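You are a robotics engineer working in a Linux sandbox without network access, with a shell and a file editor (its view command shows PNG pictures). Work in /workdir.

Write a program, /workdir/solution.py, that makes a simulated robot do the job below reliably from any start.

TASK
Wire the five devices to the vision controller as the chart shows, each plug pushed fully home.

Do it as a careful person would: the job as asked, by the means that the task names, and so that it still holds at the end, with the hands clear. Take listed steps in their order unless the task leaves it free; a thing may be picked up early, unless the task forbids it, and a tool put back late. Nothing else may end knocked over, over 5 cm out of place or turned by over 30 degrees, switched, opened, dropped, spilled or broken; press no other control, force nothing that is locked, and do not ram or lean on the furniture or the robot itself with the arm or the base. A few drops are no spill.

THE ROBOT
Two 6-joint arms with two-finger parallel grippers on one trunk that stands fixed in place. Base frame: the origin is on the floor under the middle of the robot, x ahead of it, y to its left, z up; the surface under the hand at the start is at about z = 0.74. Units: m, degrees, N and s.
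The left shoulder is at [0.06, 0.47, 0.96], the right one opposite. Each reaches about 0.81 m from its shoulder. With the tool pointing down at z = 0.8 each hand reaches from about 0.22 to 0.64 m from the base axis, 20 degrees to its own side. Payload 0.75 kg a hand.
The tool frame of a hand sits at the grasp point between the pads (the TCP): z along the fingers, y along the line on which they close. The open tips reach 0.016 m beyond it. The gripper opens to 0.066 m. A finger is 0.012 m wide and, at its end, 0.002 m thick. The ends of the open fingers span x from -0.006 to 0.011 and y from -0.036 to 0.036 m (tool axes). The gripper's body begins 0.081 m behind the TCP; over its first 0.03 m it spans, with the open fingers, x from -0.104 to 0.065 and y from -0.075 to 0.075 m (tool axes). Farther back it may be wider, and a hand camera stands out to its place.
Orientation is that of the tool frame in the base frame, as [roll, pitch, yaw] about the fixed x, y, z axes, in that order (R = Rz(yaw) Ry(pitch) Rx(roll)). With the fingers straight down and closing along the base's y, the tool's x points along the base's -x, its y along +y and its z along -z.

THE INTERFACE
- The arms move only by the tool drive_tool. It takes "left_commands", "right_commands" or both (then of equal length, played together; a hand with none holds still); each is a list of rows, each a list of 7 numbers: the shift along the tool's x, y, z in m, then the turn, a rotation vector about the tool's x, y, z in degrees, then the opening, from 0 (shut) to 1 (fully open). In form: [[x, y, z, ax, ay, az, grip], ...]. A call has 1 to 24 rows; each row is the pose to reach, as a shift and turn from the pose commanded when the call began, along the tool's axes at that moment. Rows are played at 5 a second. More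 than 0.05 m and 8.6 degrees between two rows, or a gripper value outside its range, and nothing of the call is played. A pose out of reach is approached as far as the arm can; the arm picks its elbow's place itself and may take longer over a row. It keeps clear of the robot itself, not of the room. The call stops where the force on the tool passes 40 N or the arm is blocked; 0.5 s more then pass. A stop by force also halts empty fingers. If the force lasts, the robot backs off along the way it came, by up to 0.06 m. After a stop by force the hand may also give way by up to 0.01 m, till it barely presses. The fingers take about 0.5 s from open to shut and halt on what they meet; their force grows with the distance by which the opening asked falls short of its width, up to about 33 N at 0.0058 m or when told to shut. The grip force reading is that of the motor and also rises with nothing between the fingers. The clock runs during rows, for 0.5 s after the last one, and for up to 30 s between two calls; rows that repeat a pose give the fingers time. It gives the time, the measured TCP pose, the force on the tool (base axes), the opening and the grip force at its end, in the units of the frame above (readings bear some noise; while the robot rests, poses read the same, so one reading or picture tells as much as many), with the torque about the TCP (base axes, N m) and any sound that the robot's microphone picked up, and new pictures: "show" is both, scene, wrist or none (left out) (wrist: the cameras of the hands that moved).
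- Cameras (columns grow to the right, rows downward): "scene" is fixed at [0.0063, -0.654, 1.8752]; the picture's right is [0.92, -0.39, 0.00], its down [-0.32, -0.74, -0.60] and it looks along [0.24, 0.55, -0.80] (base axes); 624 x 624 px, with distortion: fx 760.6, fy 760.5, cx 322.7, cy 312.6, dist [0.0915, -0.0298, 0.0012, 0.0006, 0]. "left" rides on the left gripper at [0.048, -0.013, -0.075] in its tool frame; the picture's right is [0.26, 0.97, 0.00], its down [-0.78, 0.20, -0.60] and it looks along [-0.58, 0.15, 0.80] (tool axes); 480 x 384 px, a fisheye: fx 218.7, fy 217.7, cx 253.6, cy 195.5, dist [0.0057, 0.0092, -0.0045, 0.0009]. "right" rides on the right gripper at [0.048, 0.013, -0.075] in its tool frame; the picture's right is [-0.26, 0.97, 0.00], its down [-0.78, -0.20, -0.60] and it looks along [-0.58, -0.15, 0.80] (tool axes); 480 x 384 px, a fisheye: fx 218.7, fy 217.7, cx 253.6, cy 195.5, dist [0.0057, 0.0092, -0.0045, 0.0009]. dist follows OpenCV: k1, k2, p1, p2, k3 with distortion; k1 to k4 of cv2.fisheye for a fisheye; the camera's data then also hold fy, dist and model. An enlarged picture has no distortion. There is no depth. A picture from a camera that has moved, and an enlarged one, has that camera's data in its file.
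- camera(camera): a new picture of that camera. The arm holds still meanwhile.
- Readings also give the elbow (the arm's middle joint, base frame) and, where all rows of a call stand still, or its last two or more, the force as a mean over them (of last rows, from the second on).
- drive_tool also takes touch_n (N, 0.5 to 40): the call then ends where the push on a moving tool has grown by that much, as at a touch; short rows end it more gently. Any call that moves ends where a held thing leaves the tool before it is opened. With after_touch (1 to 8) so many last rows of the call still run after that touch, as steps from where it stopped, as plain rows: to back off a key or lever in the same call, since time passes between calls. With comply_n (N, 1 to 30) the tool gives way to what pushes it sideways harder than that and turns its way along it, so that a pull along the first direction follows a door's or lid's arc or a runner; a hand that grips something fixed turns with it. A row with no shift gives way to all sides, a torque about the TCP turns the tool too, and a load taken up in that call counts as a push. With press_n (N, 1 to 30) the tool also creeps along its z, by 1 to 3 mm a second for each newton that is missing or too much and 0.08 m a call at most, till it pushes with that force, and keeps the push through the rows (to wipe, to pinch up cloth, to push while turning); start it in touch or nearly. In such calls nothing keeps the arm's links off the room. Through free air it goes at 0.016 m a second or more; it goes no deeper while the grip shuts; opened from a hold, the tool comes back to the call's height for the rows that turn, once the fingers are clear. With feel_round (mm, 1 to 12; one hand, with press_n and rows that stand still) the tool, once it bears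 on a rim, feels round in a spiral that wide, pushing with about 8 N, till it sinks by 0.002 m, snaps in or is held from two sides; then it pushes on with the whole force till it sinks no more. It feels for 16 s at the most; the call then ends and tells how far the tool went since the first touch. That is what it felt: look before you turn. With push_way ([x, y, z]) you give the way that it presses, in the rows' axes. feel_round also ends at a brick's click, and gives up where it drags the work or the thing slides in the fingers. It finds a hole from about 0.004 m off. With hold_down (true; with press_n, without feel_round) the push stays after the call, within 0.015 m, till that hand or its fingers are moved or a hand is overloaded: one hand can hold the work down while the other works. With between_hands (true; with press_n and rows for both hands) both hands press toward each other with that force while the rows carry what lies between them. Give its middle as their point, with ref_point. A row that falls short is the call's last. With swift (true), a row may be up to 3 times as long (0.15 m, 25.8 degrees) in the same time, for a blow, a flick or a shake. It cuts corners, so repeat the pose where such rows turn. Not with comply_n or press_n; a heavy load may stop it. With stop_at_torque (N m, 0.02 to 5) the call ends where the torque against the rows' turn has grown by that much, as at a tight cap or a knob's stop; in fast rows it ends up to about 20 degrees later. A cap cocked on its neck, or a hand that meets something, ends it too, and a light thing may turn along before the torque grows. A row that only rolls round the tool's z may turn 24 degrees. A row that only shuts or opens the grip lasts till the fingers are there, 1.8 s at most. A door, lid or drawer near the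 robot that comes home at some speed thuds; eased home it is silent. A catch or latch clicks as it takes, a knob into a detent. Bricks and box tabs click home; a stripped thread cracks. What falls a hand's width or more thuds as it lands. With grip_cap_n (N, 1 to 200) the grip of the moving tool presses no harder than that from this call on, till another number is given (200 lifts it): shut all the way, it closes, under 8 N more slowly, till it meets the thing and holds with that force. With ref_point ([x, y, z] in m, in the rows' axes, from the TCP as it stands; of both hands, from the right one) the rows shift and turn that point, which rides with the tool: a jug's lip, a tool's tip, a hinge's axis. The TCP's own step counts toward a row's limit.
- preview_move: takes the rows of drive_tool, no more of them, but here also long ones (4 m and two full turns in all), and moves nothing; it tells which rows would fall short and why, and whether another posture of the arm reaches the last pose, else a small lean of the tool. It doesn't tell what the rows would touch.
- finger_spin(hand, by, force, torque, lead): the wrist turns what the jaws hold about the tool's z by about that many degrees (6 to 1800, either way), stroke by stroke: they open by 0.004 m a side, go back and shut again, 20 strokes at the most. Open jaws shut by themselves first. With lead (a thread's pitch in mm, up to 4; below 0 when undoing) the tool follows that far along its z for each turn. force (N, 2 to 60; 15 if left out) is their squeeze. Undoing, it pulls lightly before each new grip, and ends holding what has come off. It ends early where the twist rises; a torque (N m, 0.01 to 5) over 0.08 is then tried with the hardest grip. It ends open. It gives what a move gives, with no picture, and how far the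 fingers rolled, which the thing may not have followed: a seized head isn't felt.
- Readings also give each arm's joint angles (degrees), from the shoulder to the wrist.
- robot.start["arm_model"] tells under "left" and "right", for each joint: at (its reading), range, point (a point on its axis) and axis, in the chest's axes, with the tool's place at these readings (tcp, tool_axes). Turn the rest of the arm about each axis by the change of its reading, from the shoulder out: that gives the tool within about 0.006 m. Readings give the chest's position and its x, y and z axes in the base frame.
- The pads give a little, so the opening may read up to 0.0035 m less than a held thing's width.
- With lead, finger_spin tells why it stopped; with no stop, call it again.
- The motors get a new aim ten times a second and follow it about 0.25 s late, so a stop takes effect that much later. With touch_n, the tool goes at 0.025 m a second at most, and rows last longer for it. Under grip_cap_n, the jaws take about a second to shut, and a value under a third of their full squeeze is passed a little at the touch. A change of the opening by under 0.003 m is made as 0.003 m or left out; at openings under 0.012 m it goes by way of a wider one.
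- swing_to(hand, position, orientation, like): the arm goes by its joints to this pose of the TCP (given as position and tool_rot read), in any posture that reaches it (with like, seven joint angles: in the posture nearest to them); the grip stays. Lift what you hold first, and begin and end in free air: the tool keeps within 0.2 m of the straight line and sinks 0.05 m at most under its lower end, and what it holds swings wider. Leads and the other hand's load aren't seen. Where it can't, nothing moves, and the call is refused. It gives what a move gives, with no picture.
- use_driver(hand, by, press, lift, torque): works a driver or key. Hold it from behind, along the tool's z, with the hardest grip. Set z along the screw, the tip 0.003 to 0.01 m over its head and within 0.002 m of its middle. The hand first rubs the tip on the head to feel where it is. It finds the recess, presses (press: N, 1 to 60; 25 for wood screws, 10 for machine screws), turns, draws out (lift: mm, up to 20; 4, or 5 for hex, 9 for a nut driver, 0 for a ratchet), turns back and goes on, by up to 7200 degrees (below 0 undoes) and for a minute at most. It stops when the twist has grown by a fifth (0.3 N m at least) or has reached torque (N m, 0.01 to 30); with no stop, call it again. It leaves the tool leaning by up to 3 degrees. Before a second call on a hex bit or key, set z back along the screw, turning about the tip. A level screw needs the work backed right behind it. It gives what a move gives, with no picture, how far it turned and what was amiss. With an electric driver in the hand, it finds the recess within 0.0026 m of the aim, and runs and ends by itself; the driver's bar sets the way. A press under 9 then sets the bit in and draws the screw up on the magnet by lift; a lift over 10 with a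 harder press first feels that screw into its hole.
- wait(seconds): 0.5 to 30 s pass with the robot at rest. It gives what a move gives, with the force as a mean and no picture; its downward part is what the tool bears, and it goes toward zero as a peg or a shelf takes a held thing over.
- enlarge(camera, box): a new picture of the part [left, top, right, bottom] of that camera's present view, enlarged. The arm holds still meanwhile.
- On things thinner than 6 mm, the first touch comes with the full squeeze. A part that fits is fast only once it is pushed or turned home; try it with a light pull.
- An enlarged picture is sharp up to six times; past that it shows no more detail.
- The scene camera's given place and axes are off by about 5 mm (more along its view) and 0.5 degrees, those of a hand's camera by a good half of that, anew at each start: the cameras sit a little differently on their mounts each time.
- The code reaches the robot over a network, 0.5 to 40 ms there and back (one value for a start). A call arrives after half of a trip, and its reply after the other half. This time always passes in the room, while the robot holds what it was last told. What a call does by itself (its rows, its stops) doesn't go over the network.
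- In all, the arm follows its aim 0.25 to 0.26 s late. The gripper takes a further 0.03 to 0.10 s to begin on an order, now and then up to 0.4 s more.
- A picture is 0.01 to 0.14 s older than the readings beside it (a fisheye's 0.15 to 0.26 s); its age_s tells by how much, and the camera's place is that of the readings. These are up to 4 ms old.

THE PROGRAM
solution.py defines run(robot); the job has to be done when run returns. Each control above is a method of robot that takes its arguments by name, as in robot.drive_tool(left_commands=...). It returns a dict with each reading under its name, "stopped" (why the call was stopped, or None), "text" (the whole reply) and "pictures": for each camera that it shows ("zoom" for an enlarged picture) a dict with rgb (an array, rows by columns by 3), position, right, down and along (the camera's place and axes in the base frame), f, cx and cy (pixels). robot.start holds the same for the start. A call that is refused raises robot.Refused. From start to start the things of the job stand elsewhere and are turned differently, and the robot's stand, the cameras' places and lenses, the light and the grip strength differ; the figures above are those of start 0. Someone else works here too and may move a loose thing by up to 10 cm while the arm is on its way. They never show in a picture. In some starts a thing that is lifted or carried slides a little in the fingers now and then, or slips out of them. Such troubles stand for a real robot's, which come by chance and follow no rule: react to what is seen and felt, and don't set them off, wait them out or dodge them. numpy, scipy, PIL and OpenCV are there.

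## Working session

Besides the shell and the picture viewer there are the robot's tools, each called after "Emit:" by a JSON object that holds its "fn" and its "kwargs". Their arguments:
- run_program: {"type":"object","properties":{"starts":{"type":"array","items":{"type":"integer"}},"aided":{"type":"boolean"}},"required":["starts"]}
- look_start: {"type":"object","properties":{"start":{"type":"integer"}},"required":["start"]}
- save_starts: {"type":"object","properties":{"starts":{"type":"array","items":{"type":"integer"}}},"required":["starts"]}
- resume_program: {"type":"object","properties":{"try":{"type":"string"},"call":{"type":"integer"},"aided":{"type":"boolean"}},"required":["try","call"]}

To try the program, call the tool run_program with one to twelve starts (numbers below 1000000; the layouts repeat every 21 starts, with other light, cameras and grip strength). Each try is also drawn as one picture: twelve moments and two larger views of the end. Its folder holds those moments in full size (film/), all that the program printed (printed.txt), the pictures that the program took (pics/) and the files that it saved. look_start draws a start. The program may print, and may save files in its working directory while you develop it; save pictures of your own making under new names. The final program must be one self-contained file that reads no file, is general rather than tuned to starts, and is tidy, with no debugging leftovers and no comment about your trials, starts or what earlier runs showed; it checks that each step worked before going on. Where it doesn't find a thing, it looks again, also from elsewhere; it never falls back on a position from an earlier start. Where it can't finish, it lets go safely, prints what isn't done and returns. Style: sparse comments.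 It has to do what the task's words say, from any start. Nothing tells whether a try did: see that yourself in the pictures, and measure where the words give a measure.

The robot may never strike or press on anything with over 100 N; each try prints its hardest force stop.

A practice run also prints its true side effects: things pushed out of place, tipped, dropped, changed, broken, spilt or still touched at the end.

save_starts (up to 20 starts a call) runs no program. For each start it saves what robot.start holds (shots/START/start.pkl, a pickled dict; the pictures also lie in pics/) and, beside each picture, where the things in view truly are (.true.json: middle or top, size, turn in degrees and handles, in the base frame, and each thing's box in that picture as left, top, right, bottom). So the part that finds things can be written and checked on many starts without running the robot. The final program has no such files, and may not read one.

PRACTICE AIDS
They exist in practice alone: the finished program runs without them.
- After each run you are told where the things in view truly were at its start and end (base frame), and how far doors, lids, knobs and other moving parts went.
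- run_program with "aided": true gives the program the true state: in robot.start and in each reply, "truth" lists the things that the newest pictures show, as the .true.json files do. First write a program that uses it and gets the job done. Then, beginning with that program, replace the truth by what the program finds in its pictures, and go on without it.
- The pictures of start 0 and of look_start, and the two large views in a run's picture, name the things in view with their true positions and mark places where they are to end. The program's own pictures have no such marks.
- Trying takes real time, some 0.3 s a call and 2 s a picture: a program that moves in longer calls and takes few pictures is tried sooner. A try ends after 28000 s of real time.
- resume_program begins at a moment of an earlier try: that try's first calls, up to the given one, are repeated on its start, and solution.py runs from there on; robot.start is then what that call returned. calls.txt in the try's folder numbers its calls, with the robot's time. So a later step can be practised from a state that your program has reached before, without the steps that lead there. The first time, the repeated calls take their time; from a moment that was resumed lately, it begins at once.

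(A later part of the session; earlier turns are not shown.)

Emit:
{"fn": "run_program", "kwargs": {"starts": [0,1]}}

```text
start 0: the program crashed; ended at 189 s after 137 calls; force stops 0; side effects: reader lead b is still touched; reader lead is still touched; picture: runs/014_start0/film.png
truly, at the start (base frame, m): green lead middle [0.24, -0.104, 0.743]; green plug middle [0.185, 0.074, 0.747], turned 11.0 degrees; green plug middle [0.229, 0.07, 0.747], turned 11.0 degrees; red lead middle [0.327, -0.289, 0.743]; red plug middle [0.373, -0.124, 0.746], turned -23.0 degrees; red plug middle [0.407, -0.151, 0.746], turned -23.0 degrees; yellow lead middle [0.264, 0.194, 0.743]; yellow plug middle [0.291, 0.037, 0.746], turned -170.0 degrees; yellow plug middle [0.33, 0.057, 0.746], turned -170.0 degrees; white lead middle [0.38, 0.204, 0.743]; white plug middle [0.381, 0.065, 0.746], turned -143.0 degrees; white plug middle [0.407, 0.1, 0.746], turned -143.0 degrees; blue lead middle [0.353, 0.351, 0.743]; blue plug middle [0.305, 0.197, 0.746], turned 170.0 degrees; blue plug middle [0.348, 0.201, 0.746], turned 170.0 degrees
truly, at the end (base frame, m): green lead middle [0.24, -0.104, 0.743]; green plug middle [0.185, 0.074, 0.747], turned 11.0 degrees; green plug middle [0.229, 0.07, 0.747], turned 11.0 degrees; red lead middle [0.327, -0.289, 0.743]; red plug middle [0.373, -0.124, 0.746], turned -23.0 degrees; red plug middle [0.407, -0.151, 0.746], turned -23.0 degrees; yellow lead middle [0.264, 0.194, 0.743]; yellow plug middle [0.291, 0.037, 0.746], turned -170.0 degrees; yellow plug middle [0.33, 0.056, 0.747], turned -169.0 degrees; white lead middle [0.379, -0.112, 0.771]; white plug middle [0.5, -0.123, 0.761], turned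 -36.0 degrees; white plug middle [0.476, -0.147, 0.783], turned -95.0 degrees; blue lead middle [0.353, 0.351, 0.743]; blue plug middle [0.305, 0.197, 0.746], turned 170.0 degrees; blue plug middle [0.348, 0.201, 0.746], turned 170.0 degrees; wiring chart middle [0.771, 0.071, 0.903], turned -92.0 degrees
  return _methods._mean(a, axis=axis, dtype=dtype,
  ret = ret.dtype.type(ret / rcount)
Traceback (most recent call last):
  File "solution.py", line 1344, in run
    if job.set_up(): job.work()
                     ~~~~~~~~^^
  File "solution.py", line 1268, in work
    self.go_on()
    ~~~~~~~~~~^^
  File "solution.py", line 1278, in go_on
    self.wire(kind)
    ~~~~~~~~~^^^^^^
  File "solution.py", line 1260, in wire
    if self.lay(arm, kind, held, places) is not None:
       ~~~~~~~~^^^^^^^^^^^^^^^^^^^^^^^^^
  File "solution.py", line 1063, in lay
    Z = min(places, key=lambda Z: np.linalg.norm(Z[:3, 3] - middle) + 0.05 * abs(heading(Z)))
ValueError: min() iterable argument is empty

start 1: the program ran to its end; ended at 704 s after 462 calls; force stops 3, the hardest at 40 N; side effects: none; picture: runs/014_start1/film.png
truly, at the start (base frame, m): green lead middle [0.245, -0.289, 0.743]; green plug middle [0.208, -0.106, 0.747], turned 5.0 degrees; green plug middle [0.251, -0.114, 0.747], turned 5.0 degrees; red lead middle [0.32, -0.175, 0.743]; red plug middle [0.323, -0.003, 0.746], turned -8.0 degrees; red plug middle [0.363, -0.021, 0.746], turned -8.0 degrees; yellow lead middle [0.268, 0.204, 0.743]; yellow plug middle [0.204, 0.06, 0.746], turned 153.0 degrees; yellow plug middle [0.247, 0.051, 0.746], turned 153.0 degrees; white lead middle [0.489, 0.211, 0.743]; white plug middle [0.458, 0.08, 0.746], turned 164.0 degrees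; white plug middle [0.501, 0.08, 0.746], turned 164.0 degrees; blue lead middle [0.342, 0.291, 0.743]; blue plug middle [0.291, 0.137, 0.746], turned 169.0 degrees; blue plug middle [0.334, 0.141, 0.746], turned 169.0 degrees
truly, at the end (base frame, m): green lead middle [0.142, 0.046, 0.576]; green plug middle [0.125, 0.047, 0.261], turned -3.0 degrees; green plug middle [0.321, 0.043, 0.749], turned -5.0 degrees; red lead middle [0.354, 0.168, 0.76]; red plug middle [0.5, 0.28, 0.782], turned -90.0 degrees; red plug middle [0.501, 0.022, 0.782], turned -90.0 degrees; yellow lead middle [0.358, 0.076, 0.761]; yellow plug middle [0.503, -0.022, 0.782], turned -90.0 degrees; yellow plug middle [0.503, 0.188, 0.782], turned -90.0 degrees; white lead middle [0.365, 0.167, 0.745]; white plug middle [0.392, 0.032, 0.746], turned -153.0 degrees; white plug middle [0.432, 0.058, 0.746], turned -178.0 degrees; blue lead middle [0.331, 0.127, 0.745]; blue plug middle [0.315, -0.03, 0.746], turned -161.0 degrees; blue plug middle [0.254, 0.012, 0.746], turned 171.0 degrees
{'green': [], 'red': [0.28, 0.022], 'yellow': [0.188, -0.022], 'white': [], 'blue': []}
```

```bash
cd /workdir; ls -d runs/014*; wc -l runs/014*/log.txt; grep -vE "^[0-9]+ (scan|at|CHECK)" runs/014_start0/log.txt | cut -c1-170 | head -150
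```

```text
runs/014_start0
runs/014_start1
  129 runs/014_start0/log.txt
  392 runs/014_start1/log.txt
  521 total
0 mount left 0.838 [-0.9 -4.6 2.1 -0.0 0.0 0.0] [200.0 170.0 140.0]
4 mount left 0.913 [-1.1 -4.8 2.0 -0.0 0.0 0.1] [196.0 166.0 135.0]
4 mount right 0.843 [-0.6 -1.1 -3.4 0.0 -0.0 0.2] [199.0 175.0 148.0]
8 mount right 0.977 [-0.8 -0.9 -4.2 0.0 -0.1 0.2] [191.0 169.0 145.0]
10 sight left -0 50 [-54.9 -12.6 2.1 -0.2 -2.1 -0.1]
12 sight left 0.066 31 [-0.0 0.6 1.5 -0.6 -0.2 -0.6]
14 sight left 0.11 29 [0.0 -0.4 -0.6 0.2 -0.2 -0.0]
16 sight left 0.188 18 [-3.4 -3.0 1.5 -1.2 0.4 0.4]
18 sight left 0.28 10 [-1.4 -2.2 2.3 -0.9 -0.1 -0.2]
18 rig [523.3 52.8 782.0 0.0 0.0 -0.2] [array([-0.04,  0.28, -0.13,  2.05, -1.69, -0.33]), array([0., 0., 0., 0., 0., 0.])] [2.6 0.9 1.0 6.0 4.2]
21 sight right -0.0528 54 [-11.7 3.1 22.6 -0.7 -5.9 0.2]
23 sight right -0.066 31 [0.5 0.9 -0.7 0.3 0.6 0.0]
25 sight right -0.195 16 [0.4 -2.9 1.2 -0.6 0.4 -0.3]
27 sight right -0.33 8 [-2.0 -5.9 0.3 -1.0 1.0 0.1]
27 rig [518.1 47.4 782.0 0.0 0.0 -0.9] [array([-0.73,  0.27, -0.1 ,  2.06, -1.69, -0.35]), array([-2.15,  0.07, -0.52,  3.49,  2.75, -0.41])] [2.6 0.9 1.0 6.0 4.2 2.9 1.2
36 PLAN white direct left -0.066 [399.0 52.2 746.0 0.0 0.0 -50.0] [-19.4 0.0 12.4 0.0 -30.0 0.0]
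38 inspect white 0.886 0.886 [393.7 54.6 744.2 0.3 -0.2 -54.4]
40 close 0.806 [393.9 54.0 746.2 0.4 -2.4 -54.7]
41 down [-1.0 -0.8 -0.6 0.2 0.1 0.1] [-3.3 3.0 3.1]
42 grip 16.6
45 face 5 [-1.9 -1.1 0.6]
45 held 0.898 [-0.5 0.0 -0.1 0.1 2.0 -0.1]
46 near [-11.2 1.0 2.2 0.2 0.0 0.0] F [-5.7 7.6 2.6] w 16.6
47 face 5 [0.1 0.0 -0.1]
47 held 0.984 [-0.2 0.0 0.1 -0.1 0.2 0.1]
50 touch [0.7 -1.1 0.3 0.3 0.0 -0.1] F [-12.8 13.9 4.8] w 16.6
51 touch [0.9 -1.3 0.1 0.4 0.6 0.2] F [-10.0 3.4 7.4] w 16.6
52 face 6 [-0.1 -0.0 0.1]
52 held 0.839 [0.0 0.0 0.1 -0.0 -2.1 -0.0]
52 missed [0.8 -1.0 -0.0 0.5 0.5 0.3] F [-10.0 3.4 7.4] w 16.6
54 near [-11.0 0.5 0.6 0.1 -0.0 0.1] F [-6.6 10.3 1.0] w 16.6
55 face 5 [0.2 -0.0 -0.4]
55 held 0.934 [-0.1 0.0 0.4 -0.4 -1.0 0.3]
58 touch [1.7 -0.8 -0.1 0.0 0.2 -0.0] F [-5.1 2.4 2.7] w 16.6
59 touch [2.5 -0.4 -0.1 -0.1 0.4 0.0] F [-14.5 14.4 3.4] w 16.6
60 push 6 [2.9 -0.3 -0.1 0.1 0.3 0.0] F [-13.4 6.4 3.8] w 16.6
61 push 9 [4.7 -0.2 0.1 0.2 0.3 -0.1] F [-18.5 10.7 2.0] w 16.6
62 push 12 [5.8 -0.4 -0.2 0.1 0.2 0.2] F [-24.2 13.2 3.2] w 16.6
63 HEARD snap
63 push 15 [9.5 0.0 0.0 0.1 0.2 -0.4] F [-19.4 7.0 0.2] w 16.6
64 relax [9.4 0.5 -0.1 -0.1 0.4 -0.2] F [3.9 -5.7 0.4] w 16.6
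67 check 24 0.968 [0.1 0.2 0.0 -0.3 0.3 -0.1]
69 PLAN white direct right -0.195 [482.6 -6.2 746.0 0.0 0.0 -10.0] [-19.4 0.0 12.4 0.0 -30.0 0.0]
72 inspect white 0.814 0.812 [478.5 -7.0 745.0 0.5 0.1 -10.9]
74 close 0.84 [478.2 -8.8 742.7 0.3 -0.5 -10.4]
75 down [-8.2 4.3 -10.3 -0.5 -0.8 -0.3] [-2.8 -1.1 14.5]
76 grip 0
80 PLAN white direct right -0.195 [492.0 -22.5 746.0 0.0 0.0 -10.0] [-19.4 0.0 12.4 0.0 -30.0 0.0]
82 inspect white 0.767 0.985 [488.5 -22.4 744.5 0.2 0.0 -9.7]
84 close 0.85 [488.6 -22.6 744.8 0.3 -0.4 -9.7]
85 down [0.7 -1.3 0.0 0.4 0.0 -0.3] [-3.3 -4.2 4.6]
86 grip 16.6
88 HEARD pop
89 face 4 [0.2 0.7 -0.2]
89 held 0.633 [-0.2 -0.1 0.2 1.1 -0.4 -0.2]
90 near [-13.6 0.7 0.3 -0.1 0.2 0.1] F [-4.3 -4.7 1.7] w 16.6
91 face 5 [-0.1 0.5 0.1]
91 held 0.588 [-0.2 0.0 -0.0 -0.3 0.3 -0.1]
94 touch [-0.9 1.7 0.5 -0.1 0.0 0.1] F [-10.7 -5.4 3.5] w 16.6
95 touch [-0.7 2.8 -1.3 -0.3 0.2 0.5] F [-14.3 -7.3 4.0] w 16.6
96 face 4 [-0.2 0.5 -0.4]
96 held 0.581 [5.9 0.1 0.8 -0.2 -1.5 -0.1]
96 missed [-0.1 3.3 -1.5 -0.2 0.3 0.5] F [-14.3 -7.3 4.0] w 16.6
98 near [-13.3 -1.0 0.7 0.2 -0.2 -0.1] F [-3.6 -4.4 2.3] w 16.6
99 face 4 [0.1 -0.7 0.2]
99 held 0.562 [-0.5 0.4 0.7 4.4 0.5 1.0]
102 touch [-0.6 0.9 0.5 -0.1 0.4 -0.2] F [-13.0 -8.5 5.1] w 16.6
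103 touch [-0.3 0.6 0.3 -0.1 0.5 -0.3] F [-21.1 -12.4 9.5] w 16.6
104 face 4 [-0.2 0.6 -0.1]
104 held 0.632 [0.5 0.5 1.9 2.3 -11.5 3.1]
104 missed [0.4 1.4 0.3 -0.0 0.5 -0.2] F [-21.1 -12.4 9.5] w 16.6
106 near [-11.9 -0.7 1.1 -0.1 0.2 -0.2] F [-3.8 -5.5 1.6] w 16.6
107 face 5 [0.3 -0.2 0.5]
107 held 0.476 [0.7 0.1 -0.2 4.5 6.3 0.6]
110 touch [0.0 0.4 -0.1 -0.2 0.4 0.4] F [-7.1 -4.9 2.0] w 16.6
111 touch [0.4 0.5 -0.0 -0.2 0.4 -0.0] F [-13.9 -7.1 4.0] w 16.6
112 face 4 [0.1 0.1 0.0]
112 held 0.429 [4.0 0.2 -0.3 1.6 6.7 0.1]
112 missed [1.4 0.6 -0.1 -0.1 0.4 -0.1] F [-13.9 -7.1 4.0] w 16.6
114 near [-12.6 -1.0 0.7 -0.1 -0.1 -0.1] F [-4.6 -5.5 1.8] w 16.6
115 face 4 [0.0 -0.8 0.1]
115 held 0.46 [-0.5 0.2 0.4 1.8 -6.9 0.2]
118 touch [-0.8 0.5 -1.9 -0.2 0.2 -0.1] F [-10.5 -8.1 3.5] w 16.6
119 touch [-0.8 1.4 -2.4 -0.2 0.4 0.1] F [-14.4 -8.8 3.7] w 16.6
120 face 4 [-0.2 1.2 -0.3]
120 held 0.46 [-1.6 0.5 0.8 -2.7 -0.9 0.2]
120 missed [-0.1 2.5 -2.7 -0.1 0.4 0.2] F [-14.4 -8.8 3.7] w 16.6
122 near [-12.3 1.9 1.7 -0.1 -0.2 0.2] F [-4.4 -5.3 2.0] w 16.6
123 face 5 [-0.3 -0.7 -0.1]
123 held 0.453 [-1.2 0.4 0.9 3.3 -5.0 3.5]
126 touch [-2.0 2.2 -1.7 -0.3 0.4 -0.0] F [-13.7 -8.2 3.4] w 16.6
127 touch [-1.9 3.3 -2.4 -0.6 0.7 0.1] F [-19.4 -10.1 5.2] w 16.6
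128 face 4 [0.1 1.2 0.0]
128 held 0.5 [-0.1 0.4 0.1 -1.4 0.2 0.6]
128 missed [-0.9 4.2 -2.2 -0.5 0.7 0.1] F [-19.4 -10.1 5.2] w 16.6
130 near [-13.1 -0.1 -0.5 -0.1 -0.2 -0.1] F [-5.2 -6.9 2.1] w 16.6
131 face 6 [0.1 -0.7 0.1]
131 held 0.519 [-0.6 0.5 0.2 -0.7 0.8 0.6]
134 touch [-2.4 1.5 -1.3 -0.1 0.7 0.3] F [-12.6 -6.8 2.5] w 16.6
135 touch [-2.3 2.0 -2.2 -0.1 0.8 0.1] F [-19.6 -9.8 5.5] w 16.6
136 face 4 [-0.1 0.6 -0.2]
136 held 0.509 [1.5 -0.3 -0.2 1.3 -2.7 1.6]
136 missed [-1.7 2.7 -2.1 -0.1 0.8 0.2] F [-19.6 -9.8 5.5] w 16.6
137 END real 333 cpu 37.8
```

```bash
cd /workdir; ls; ls runs | tail -20; wc -l src/*.py dev/*.py; cat build.py
```

```text
build.py
dev
pics
runs
shots
solution.py
src
start0
view
004_start2
004_start3
004_start4
004_start5
004_start6
005_start0
006_start0
007_start3
008_start11
008_start13
009_start0
009_start1
009_start2
009_start3
010_start0
011_start0
012_start0
013_start0
014_start0
014_start1
   152 src/10_geometry.py
    24 src/20_glyphs.py
   160 src/21_face.py
   206 src/30_plugs.py
    50 src/40_space.py
   165 src/50_arm.py
   141 src/60_cell.py
   187 src/70_plugging.py
   200 src/80_job.py
    45 dev/armfit.py
    51 dev/armfit2.py
    89 dev/ba1.py
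    62 dev/ba2.py
    42 dev/ba3.py
    44 dev/base.py
    36 dev/cam.py
    33 dev/e1.py
    43 dev/e2.py
    35 dev/e3.py
    24 dev/e4.py
    40 dev/e5.py
    86 dev/face.py
    30 dev/fitall.py
    19 dev/font.py
     9 dev/full.py
    52 dev/hook.py
     3 dev/hookhelp.py
    28 dev/kin.py
    20 dev/lagfit.py
    27 dev/lagfit2.py
    14 dev/m.py
    10 dev/mont.py
    14 dev/mont2.py
    17 dev/plot.py
    12 dev/rec.py
    15 dev/rect1.py
    17 dev/rescale.py
  1337 dev/sol.py
    26 dev/stiff.py
    30 dev/stiff2.py
    14 dev/sweep.py
    13 dev/t1.py
     7 dev/t2.py
    36 dev/t3.py
     9 dev/t4.py
    14 dev/t5.py
     8 dev/t6.py
    13 dev/t7.py
    10 dev/t8.py
    13 dev/t9.py
    16 dev/tpl0.py
    28 dev/util.py
    14 dev/v.py
     9 dev/v4.py
    26 dev/vec.py
    41 dev/vec2.py
  3866 total
import glob,sys,re
parts=sorted(glob.glob('/workdir/src/[0-9]*.py'))
s=''.join(open(p).read() for p in parts)
hook=open('/workdir/dev/hook.py').read()
open('/workdir/dev/sol.py','w').write(s+hook)
if len(sys.argv)>1:
    if sys.argv[1]=='final':
        s=''.join(l for l in s.splitlines(True) if not l.rstrip().endswith('#D'))
    else:
        s+=hook+open(sys.argv[1]).read()
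    open('/workdir/solution.py','w').write(s)
```

```bash
cd /workdir; cat src/10_geometry.py src/21_face.py src/40_space.py
```

```text
import cv2
import numpy as np
from scipy.spatial.transform import Rotation

MM = 0.001
DEG = np.pi / 180
HANDS = ('left', 'right')
SIDE = {'left': 1.0, 'right': -1.0}
TABLE = 0.74


# ---------------------------------------------------------------- geometry

def frame(R=None, p=(0, 0, 0)):
    T = np.eye(4)
    if R is not None:
        T[:3, :3] = R
    T[:3, 3] = p
    return T


def shift(x=0.0, y=0.0, z=0.0):
    return frame(None, (x, y, z))


def turn(axis, angle):
    c, s = np.cos(angle), np.sin(angle)
    i, j = (axis + 1) % 3, (axis + 2) % 3
    T = np.eye(4)
    T[i, i], T[i, j], T[j, i], T[j, j] = c, -s, s, c
    return T


def inv(T):
    return frame(T[:3, :3].T, -T[:3, :3].T @ T[:3, 3])


def place(T, X):
    return np.asarray(X, float) @ T[:3, :3].T + T[:3, 3]


def twist(d):
    return frame(cv2.Rodrigues(np.array(d[3:6], float))[0], d[:3])


def untwist(T):
    return np.r_[T[:3, 3], Rotation.from_matrix(T[:3, :3]).as_rotvec()]


def unit(v):
    return v / (np.linalg.norm(v, axis=-1, keepdims=True) + 1e-12)


def wrap(a):
    return (a + np.pi) % (2 * np.pi) - np.pi


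def heading(T):
    return np.arctan2(T[1, 0], T[0, 0])


def spread(length, angle):
    """Information on a pose that is known to within these lengths and angles."""
    return np.diag(1 / np.r_[np.broadcast_to(length, 3), np.broadcast_to(angle, 3)] ** 2)


def adjoint(T):
    R = T[:3, :3]
    return np.block([[R, np.cross(T[:3, 3], R.T).T], [np.zeros((3, 3)), R]])


def level(P):
    return frame(None, P[:3, 3]) @ turn(2, heading(P))


def tool_axes(pitch, yaw=0.0, lean=0.0):
    """Fingers down, tipped by pitch toward the heading yaw and rolled by lean about it."""
    return turn(2, yaw) @ turn(0, lean) @ turn(1, np.pi - pitch)


# ---------------------------------------------------------------- kinematics

UPPER, BEND, FORE, REACH = np.hypot(0.3, 0.05955), np.arctan2(0.05955, 0.3), 0.3, 0.19975


def shoulder(hand):
    return np.array([0.06, 0.47 * SIDE[hand], 0.96])


def links(hand, q):
    """Frames at the elbow, the wrist and the tool."""
    elbow = frame(None, shoulder(hand)) @ turn(2, q[0]) @ turn(1, q[1] + BEND) @ shift(z=UPPER)
    wrist = elbow @ turn(1, q[2] - BEND) @ shift(z=FORE) @ turn(2, q[3])
    return elbow, wrist, wrist @ turn(1, q[4]) @ turn(2, q[5]) @ shift(z=REACH)


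def forward(hand, q):
    return links(hand, q)[2]


def joints(hand, T):
    w = T[:3, 3] - REACH * T[:3, 2] - shoulder(hand)
    d = np.linalg.norm(w)
    if not 0.1 < d < UPPER + FORE - 1e-4:
        return None
    waist, slope = np.arctan2(w[1], w[0]), np.arctan2(np.hypot(w[0], w[1]), w[2])
    upper = slope - np.arccos((UPPER ** 2 + d * d - FORE ** 2) / (2 * UPPER * d)) - BEND
    fore = slope + np.arccos((FORE ** 2 + d * d - UPPER ** 2) / (2 * FORE * d))
    M = (turn(2, waist) @ turn(1, fore)).T @ T
    return np.array([waist, upper, fore - upper, np.arctan2(M[1, 2], M[0, 2]),
                     np.arccos(np.clip(M[2, 2], -1, 1)), np.arctan2(M[2, 1], -M[2, 0])])


# ---------------------------------------------------------------- pictures

class Picture:
    def __init__(self, data):
        self.rgb = np.ascontiguousarray(data['rgb'])
        self.gray = self.rgb.astype(np.float32).mean(2)
        self.f = np.array([data['f'], data.get('fy', data['f'])])
        self.c = np.array([data['cx'], data['cy']])
        self.fisheye = data.get('model') == 'fisheye'
        self.k = data.get('dist')
        u, _, v = np.linalg.svd(np.array([data['right'], data['down'], data['along']]).T)
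        self.pose = frame(u @ v, data['position'])

    def stretch(self, t):
        k, t2 = self.k, t * t
        return 1 + t2 * (k[0] + t2 * (k[1] + t2 * (k[2] + t2 * k[3])))

    def project(self, X):
        if not self.fisheye:
            return X[..., :2] / np.maximum(X[..., 2:], 1e-4) * self.f + self.c
        r = np.hypot(X[..., :1], X[..., 1:2]) + 1e-12
        t = np.arctan2(r, X[..., 2:])
        return X[..., :2] * (t * self.stretch(t) / r) * self.f + self.c

    def rays(self, uv):
        v = (np.asarray(uv, float) - self.c) / self.f
        if not self.fisheye:
            return unit(np.concatenate([v, np.ones_like(v[..., :1])], -1))
        t = r = np.hypot(v[..., :1], v[..., 1:]) + 1e-12
        for _ in range(6):
            t = r / self.stretch(t)
        return np.concatenate([v / r * np.sin(t), np.cos(t)], -1)

    def inside(self, uv, margin=2):
        return ((uv > margin) & (uv < np.array(self.gray.shape[::-1]) - 1 - margin)).all(-1)

    def sample(self, X, image=None):
        uv = self.project(X).astype(np.float32)
        return cv2.remap(self.gray if image is None else image, uv[..., 0], uv[..., 1], cv2.INTER_LINEAR)
# word: letter height, height over the socket, left edges of the letters, half size of the socket's outline (mm)
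WORDS = {
    'NETWORK': (4.96, 18.16, (-18.28, -13.11, -8.67, -4.44, 2.68, 8.36, 13.52), (6.84, 4.89)),
    'CAMERA': (5.74, 18.16, (-18.1, -12.27, -5.92, 1.1, 6.59, 12.21), (6.84, 4.89)),
    'LIGHT': (7.63, 18.1, (-15.92, -9.25, -6.37, 2.4, 9.83), (3.59,)),
    'TRIGGER': (5.73, 18.19, (-18.59, -13.1, -7.26, -5.14, 1.2, 7.73, 13.25), (2.61,)),
    'READER': (6.03, 18.21, (-17.9, -11.59, -6.31, 0.46, 6.62, 12.47), (7.0, 3.17)),
    'MONITOR': (5.48, 18.05, (-17.94, -11.65, -5.23, 0.47, 2.2, 7.09, 13.32), (8.0, 3.15)),
    'VISIONCONTROLLER': (5.23, -23.93, (-39.66, -34.19, -32.36, -27.2, -25.31, -19.31, -12.08, -6.79, -0.8, 4.23,
                                        9.21, 14.3, 20.29, 24.85, 29.4, 34.39), ()),
}
PORTS = {'NETWORK': 0.11, 'CAMERA': 0.066, 'LIGHT': 0.022, 'TRIGGER': -0.022, 'READER': -0.066, 'MONITOR': -0.11}
DEVICES = {'CAMERA': 0.375, 'LIGHT': 0.28, 'TRIGGER': 0.188, 'READER': -0.195, 'MONITOR': -0.33}
LABELS = [*PORTS.items(), *DEVICES.items(), ('VISIONCONTROLLER', 0.0)]
SOCKET_Z = 0.782
DOT = 0.1 * MM
drawn = {}


def lettering(word, blur):
    """The word and its socket's outline as an image centred on the socket, DOT to the pixel."""
    if (word, blur) in drawn:
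        return drawn[word, blur]
    if blur:
        image = cv2.GaussianBlur(lettering(word, 0), (0, 0), blur)
    else:
        cap, z, edges, outline = WORDS[word]
        nx, nz = (250 if outline else 470), 320
        fine = np.zeros((4 * (2 * nz + 1), 4 * (2 * nx + 1)), np.uint8)
        for letter, x in zip(word, edges):
            loops = [np.array(s.split(), float).reshape(-1, 2) for s in GLYPHS[letter].split(',')]
            loops = [((p - [0, 30]) * cap / 60 + [x, -z]) * 10 + [nx + 0.375, nz + 0.375] for p in loops]
            cv2.fillPoly(fine, [np.round(p * 64).astype(np.int32) for p in loops], 255, cv2.LINE_8, 4)
        image = cv2.resize(fine.astype(np.float32) / 255, None, fx=0.25, fy=0.25, interpolation=cv2.INTER_AREA)
        if outline:
            X, Z = np.meshgrid(np.arange(-nx, nx + 1) / 10, np.arange(-nz, nz + 1) / 10)
            d = np.hypot(X, Z) - outline[0] if len(outline) == 1 else np.maximum(abs(X) - outline[0], abs(Z) - outline[1])
            image += (0.65 * np.exp(-0.5 * (d / 0.25) ** 2)).astype(np.float32)
    drawn[word, blur] = image
    return image


def face_grid(y, z, ny, nz, step):
    Y, Z = np.meshgrid(y - np.arange(-ny, ny + 1) * step, z - np.arange(-nz, nz + 1) * step)
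    return np.stack([0 * Y, Y, Z], -1)


def pattern(word, y, z, ny, nz, step, blur):
    image = lettering(word, round(1.3 ** round(np.log(blur / DOT) / np.log(1.3)), 2))
    uv = ((np.array(image.shape[::-1]) - 1) / 2 - face_grid(y, z, ny, nz, step)[..., 1:] / DOT).astype(np.float32)
    return cv2.remap(image, uv[..., 0], uv[..., 1], cv2.INTER_LINEAR)


def patches(word):
    z, outline = WORDS[word][1] * MM, WORDS[word][3]
    if not outline:
        return [(y * MM, z, 0.005, 0.0038) for y in range(-36, 37, 8)]
    socket = [(0, 0, 0.0055, 0.0055)] if len(outline) == 1 else [(y, 0, 0.0045, 0.007) for y in (-0.006, 0.006)]
    return [(y * MM, z, 0.0045, 0.0055) for y in range(-15, 16, 6)] + socket


def match_patch(pic, rig, word, y0, patch, search):
    """Where a bit of lettering shows: its place on the rig, its ray, its spread and its score."""
    y, z, hy, hz = patch
    X = np.array([0, y0 + y, z])
    v = place(rig, X)
    if v[2] < 0.5 * np.linalg.norm(v) or v @ rig[:3, 0] < 0.35 * np.linalg.norm(v):
        return None
    uv = pic.project(place(rig, X + np.array([[0, 0, 0], [0, MM, 0], [0, 0, MM], [0, hy, hz], [0, -hy, hz],
                                              [0, hy, -hz], [0, -hy, -hz]])))
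    pixel = MM / np.sqrt(np.linalg.norm(uv[1] - uv[0]) * np.linalg.norm(uv[2] - uv[0]))
    if not pic.inside(uv).all() or pixel > 0.9 * MM:
        return None
    step = max(0.15 * MM, 0.6 * pixel)
    ny, nz, n = int(hy / step), int(hz / step), int(search / step) + 2
    seen = pic.sample(place(rig, face_grid(X[1], z, ny + n, nz + n, step)))
    s = cv2.matchTemplate(seen, pattern(word, y, z, ny, nz, step, np.hypot(0.14 * MM, 1.1 * pixel)), cv2.TM_CCOEFF_NORMED)
    j, i = np.unravel_index(s.argmax(), s.shape)
    if min(i, j) == 0 or max(i, j) == 2 * n or s[j, i] < 0.78:
        return None
    s = s[j - 1:j + 2, i - 1:i + 2].astype(float)
    cross = (s[2, 2] + s[0, 0] - s[2, 0] - s[0, 2]) / 4
    curve = -np.array([[s[1] @ [1, -2, 1], cross], [cross, s[:, 1] @ [1, -2, 1]]])
    if np.linalg.eigvalsh(curve)[0] < 1e-4:
        return None
    d = np.clip(np.linalg.solve(curve, np.array([s[1, 2] - s[1, 0], s[2, 1] - s[0, 1]]) / 2), -1, 1) + [i - n, j - n]
    sigma = max(0.04 * MM, 0.2 * pixel) * (1 + 8 * (1 - s[1, 1]))
    return np.r_[X, unit(place(rig, X - np.r_[0, d] * step)), sigma]


def match_face(pics, camera, search):
    rig, found = inv(camera), []
    for word, y0 in LABELS:
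        for patch in patches(word):
            for pic in pics[::-1]:
                m = match_patch(pic, rig, word, y0, patch, search)
                if m is not None:
                    found.append(m)
                    break
    return np.array(found).reshape(-1, 7)


def face_error(camera, found):
    c, d = camera[:3, 3], found[:, 3:6] @ camera[:3, :3].T
    return (c - d * c[0] / d[:, :1] - found[:, :3])[:, 1:] / found[:, 6:]


def solve_face(guess, found, prior):
    """Robust camera pose from the matches, with the information that they give on it."""
    d = np.zeros(6)
    for scale in (100, 30, 10, 5, 3, 2, 2, 2, 2):
        camera = guess @ twist(d)
        e = face_error(camera, found)
        w = np.repeat((1 + (e ** 2).sum(1) / scale ** 2) ** (-1.0 if scale > 3 else -2.0), 2)
        J = np.stack([(face_error(camera @ twist(k * 1e-6), found) - e).ravel() for k in np.eye(6)], 1) / 1e-6
        info = J.T @ (J * w[:, None])
        d -= np.linalg.solve(info + prior, J.T @ (w * e.ravel()) + prior @ d)
    return guess @ twist(d), info, found[np.linalg.norm(e, axis=1) < 3]


def fit_face(pics, guess, prior, searches=(0.004, 0.0012)):
    camera = guess
    for search in searches:
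        found = match_face(pics, camera, search)
        if len(found) < 2:
            return guess, np.zeros((6, 6)), found[:0]
        camera, info, good = solve_face(guess, found, prior)
    return camera, info, good


def search_face(pic, guess):
    """The camera's pose on the rig from a guess that may be some centimetres and degrees off."""
    step, rig, c = 0.6 * MM, inv(guess), guess[:3, 3]
    way = guess[:3, :3] @ pic.rays(np.array(pic.gray.shape[::-1]) / 2)
    middle = np.array([0, *(c - c[0] * way / way[0])[1:]])
    kernel = np.ones((int(pic.f[0] * 0.025) | 1,) * 2, np.uint8)
    ground = cv2.morphologyEx(pic.gray, cv2.MORPH_OPEN, kernel)
    strokes = (np.minimum(pic.gray - ground, 90) * (ground < 130)).astype(np.float32)
    grid = face_grid(0, 0, int(0.12 / step), int(0.08 / step), step)
    grain = np.random.default_rng(0).random(grid.shape[:2], np.float32) * 8
    shapes = {word: pattern(word, 0, 0.018, 35, 9, step, 0.6 * MM) for word in PORTS}
    hits = []
    for scale in np.exp(np.arange(-0.24, 0.25, 0.04)):
        for angle in np.arange(-9, 10, 3) * DEG:
            points = scale * place(turn(0, angle), grid) + middle
            seen = pic.sample(place(rig, points), strokes) + grain
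            for word, shape in shapes.items():
                s = cv2.matchTemplate(seen, shape, cv2.TM_CCOEFF_NORMED)
                j, i = np.unravel_index(s.argmax(), s.shape)
                hits.append((s[j, i], word, scale, angle, points[j + 9, i + 35]))
    best = guess, np.zeros((6, 6)), []
    for _, word, scale, angle, X in sorted(hits, key=lambda h: -h[0])[:10]:
        for y in (y for name, y in LABELS if name == word and abs(y - X[1]) < 0.19):
            start = shift(0, y, 0.018) @ turn(0, -angle) @ frame(guess[:3, :3], (c - X) / scale)
            fit = fit_face([pic], start, spread(0.02, 0.2), (0.005, 0.003, 0.0012))
            if len(fit[2]) > len(best[2]):
                best = fit
        if len(best[2]) >= 20:
            break
    return best


# ---------------------------------------------------------------- the hand's shape and the room it has

def fingers(width):
    one = np.array([[7.7, 0, 16.2], [7.7, 2, 16.2], [-2.1, 0, 15.8], [-2.1, 2, 15.8], [17.7, 4.4, -30], [17.7, 19.7, -30],
                    [-18.2, 4.4, -30], [-18.2, 18, -30]]) * MM + [0, width / 2 + 0.1 * MM, 0]
    return [one, one * [1, -1, 1]]


PAD = np.array([0.003, 0, 0.012])


def box_skin(low, high, step=12):
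    axes = [np.linspace(a, b, int((b - a) / step) + 2) for a, b in zip(low, high)]
    X = np.stack(np.meshgrid(*axes), -1).reshape(-1, 3)
    return X[((X == low) | (X == high)).sum(1) >= 2] * MM


HOUSING = np.concatenate([box_skin(*b) for b in (
    ((-40, -75, -100), (27, 75, -75)), ((-122, -22, -137), (-68, 22, -93)), ((37, -25, -93), (60, 25, -70)),
    ((-45, -30, -135), (20, 30, -100)), ((-35, -35, -235), (35, 35, -135)))])
FINGER = np.concatenate([box_skin((-31, 4, -75), (26, 30, -46))] +
                        [fingers(0)[0][:4] * (1 - t) + fingers(0)[0][4:] * t for t in np.linspace(0, 1.3, 7)])
# boxes in the rig frame, mm
RIG_BOXES = np.array([
    ((0, -132, -45), (108, 132, 43)), ((0, -223, -45), (54, -167, 32)), ((0, -381, -45), (59, -279, 31)),
    ((47, -418, 24), (88, -242, 83)), ((59, -418, 83), (88, -242, 112)), ((66, -418, 112), (88, -242, 137)),
    ((0, 350, -45), (49, 400, 31)), ((8, 358, 31), (41, 392, 68)), ((0, 242, -45), (73, 318, 44)),
    ((0, 166, -45), (44, 210, 31)), ((12, 164, 31), (29, 212, 74)), ((-4, -440, -45), (117, 430, -37)),
    ((127, -342, -45), (391, 342, 293))]) * MM
PLATFORM = np.array([((-1, -1, 0), (0.175, 1, 0.833))])


def hand_points(width):
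    one = FINGER + [0, width / 2, 0]
    return np.concatenate([HOUSING, one, one * [1, -1, 1]])


def box_distance(X, boxes):
    d = np.maximum(boxes[:, 0] - X[:, None], X[:, None] - boxes[:, 1])
    return (np.linalg.norm(np.maximum(d, 0), axis=-1) + np.minimum(d.max(-1), 0)).min()


def ease(q):
    """How far a posture is from the joints' limits and from the stretched elbow and wrist, in radians."""
    if q is None:
        return -1.0
    low, high = np.array([-170, -95, 32, -160, 8, -170]) * DEG, np.array([170, 69, 172, 160, 124, 170]) * DEG
    return np.minimum(q - low, high - q).min()
```

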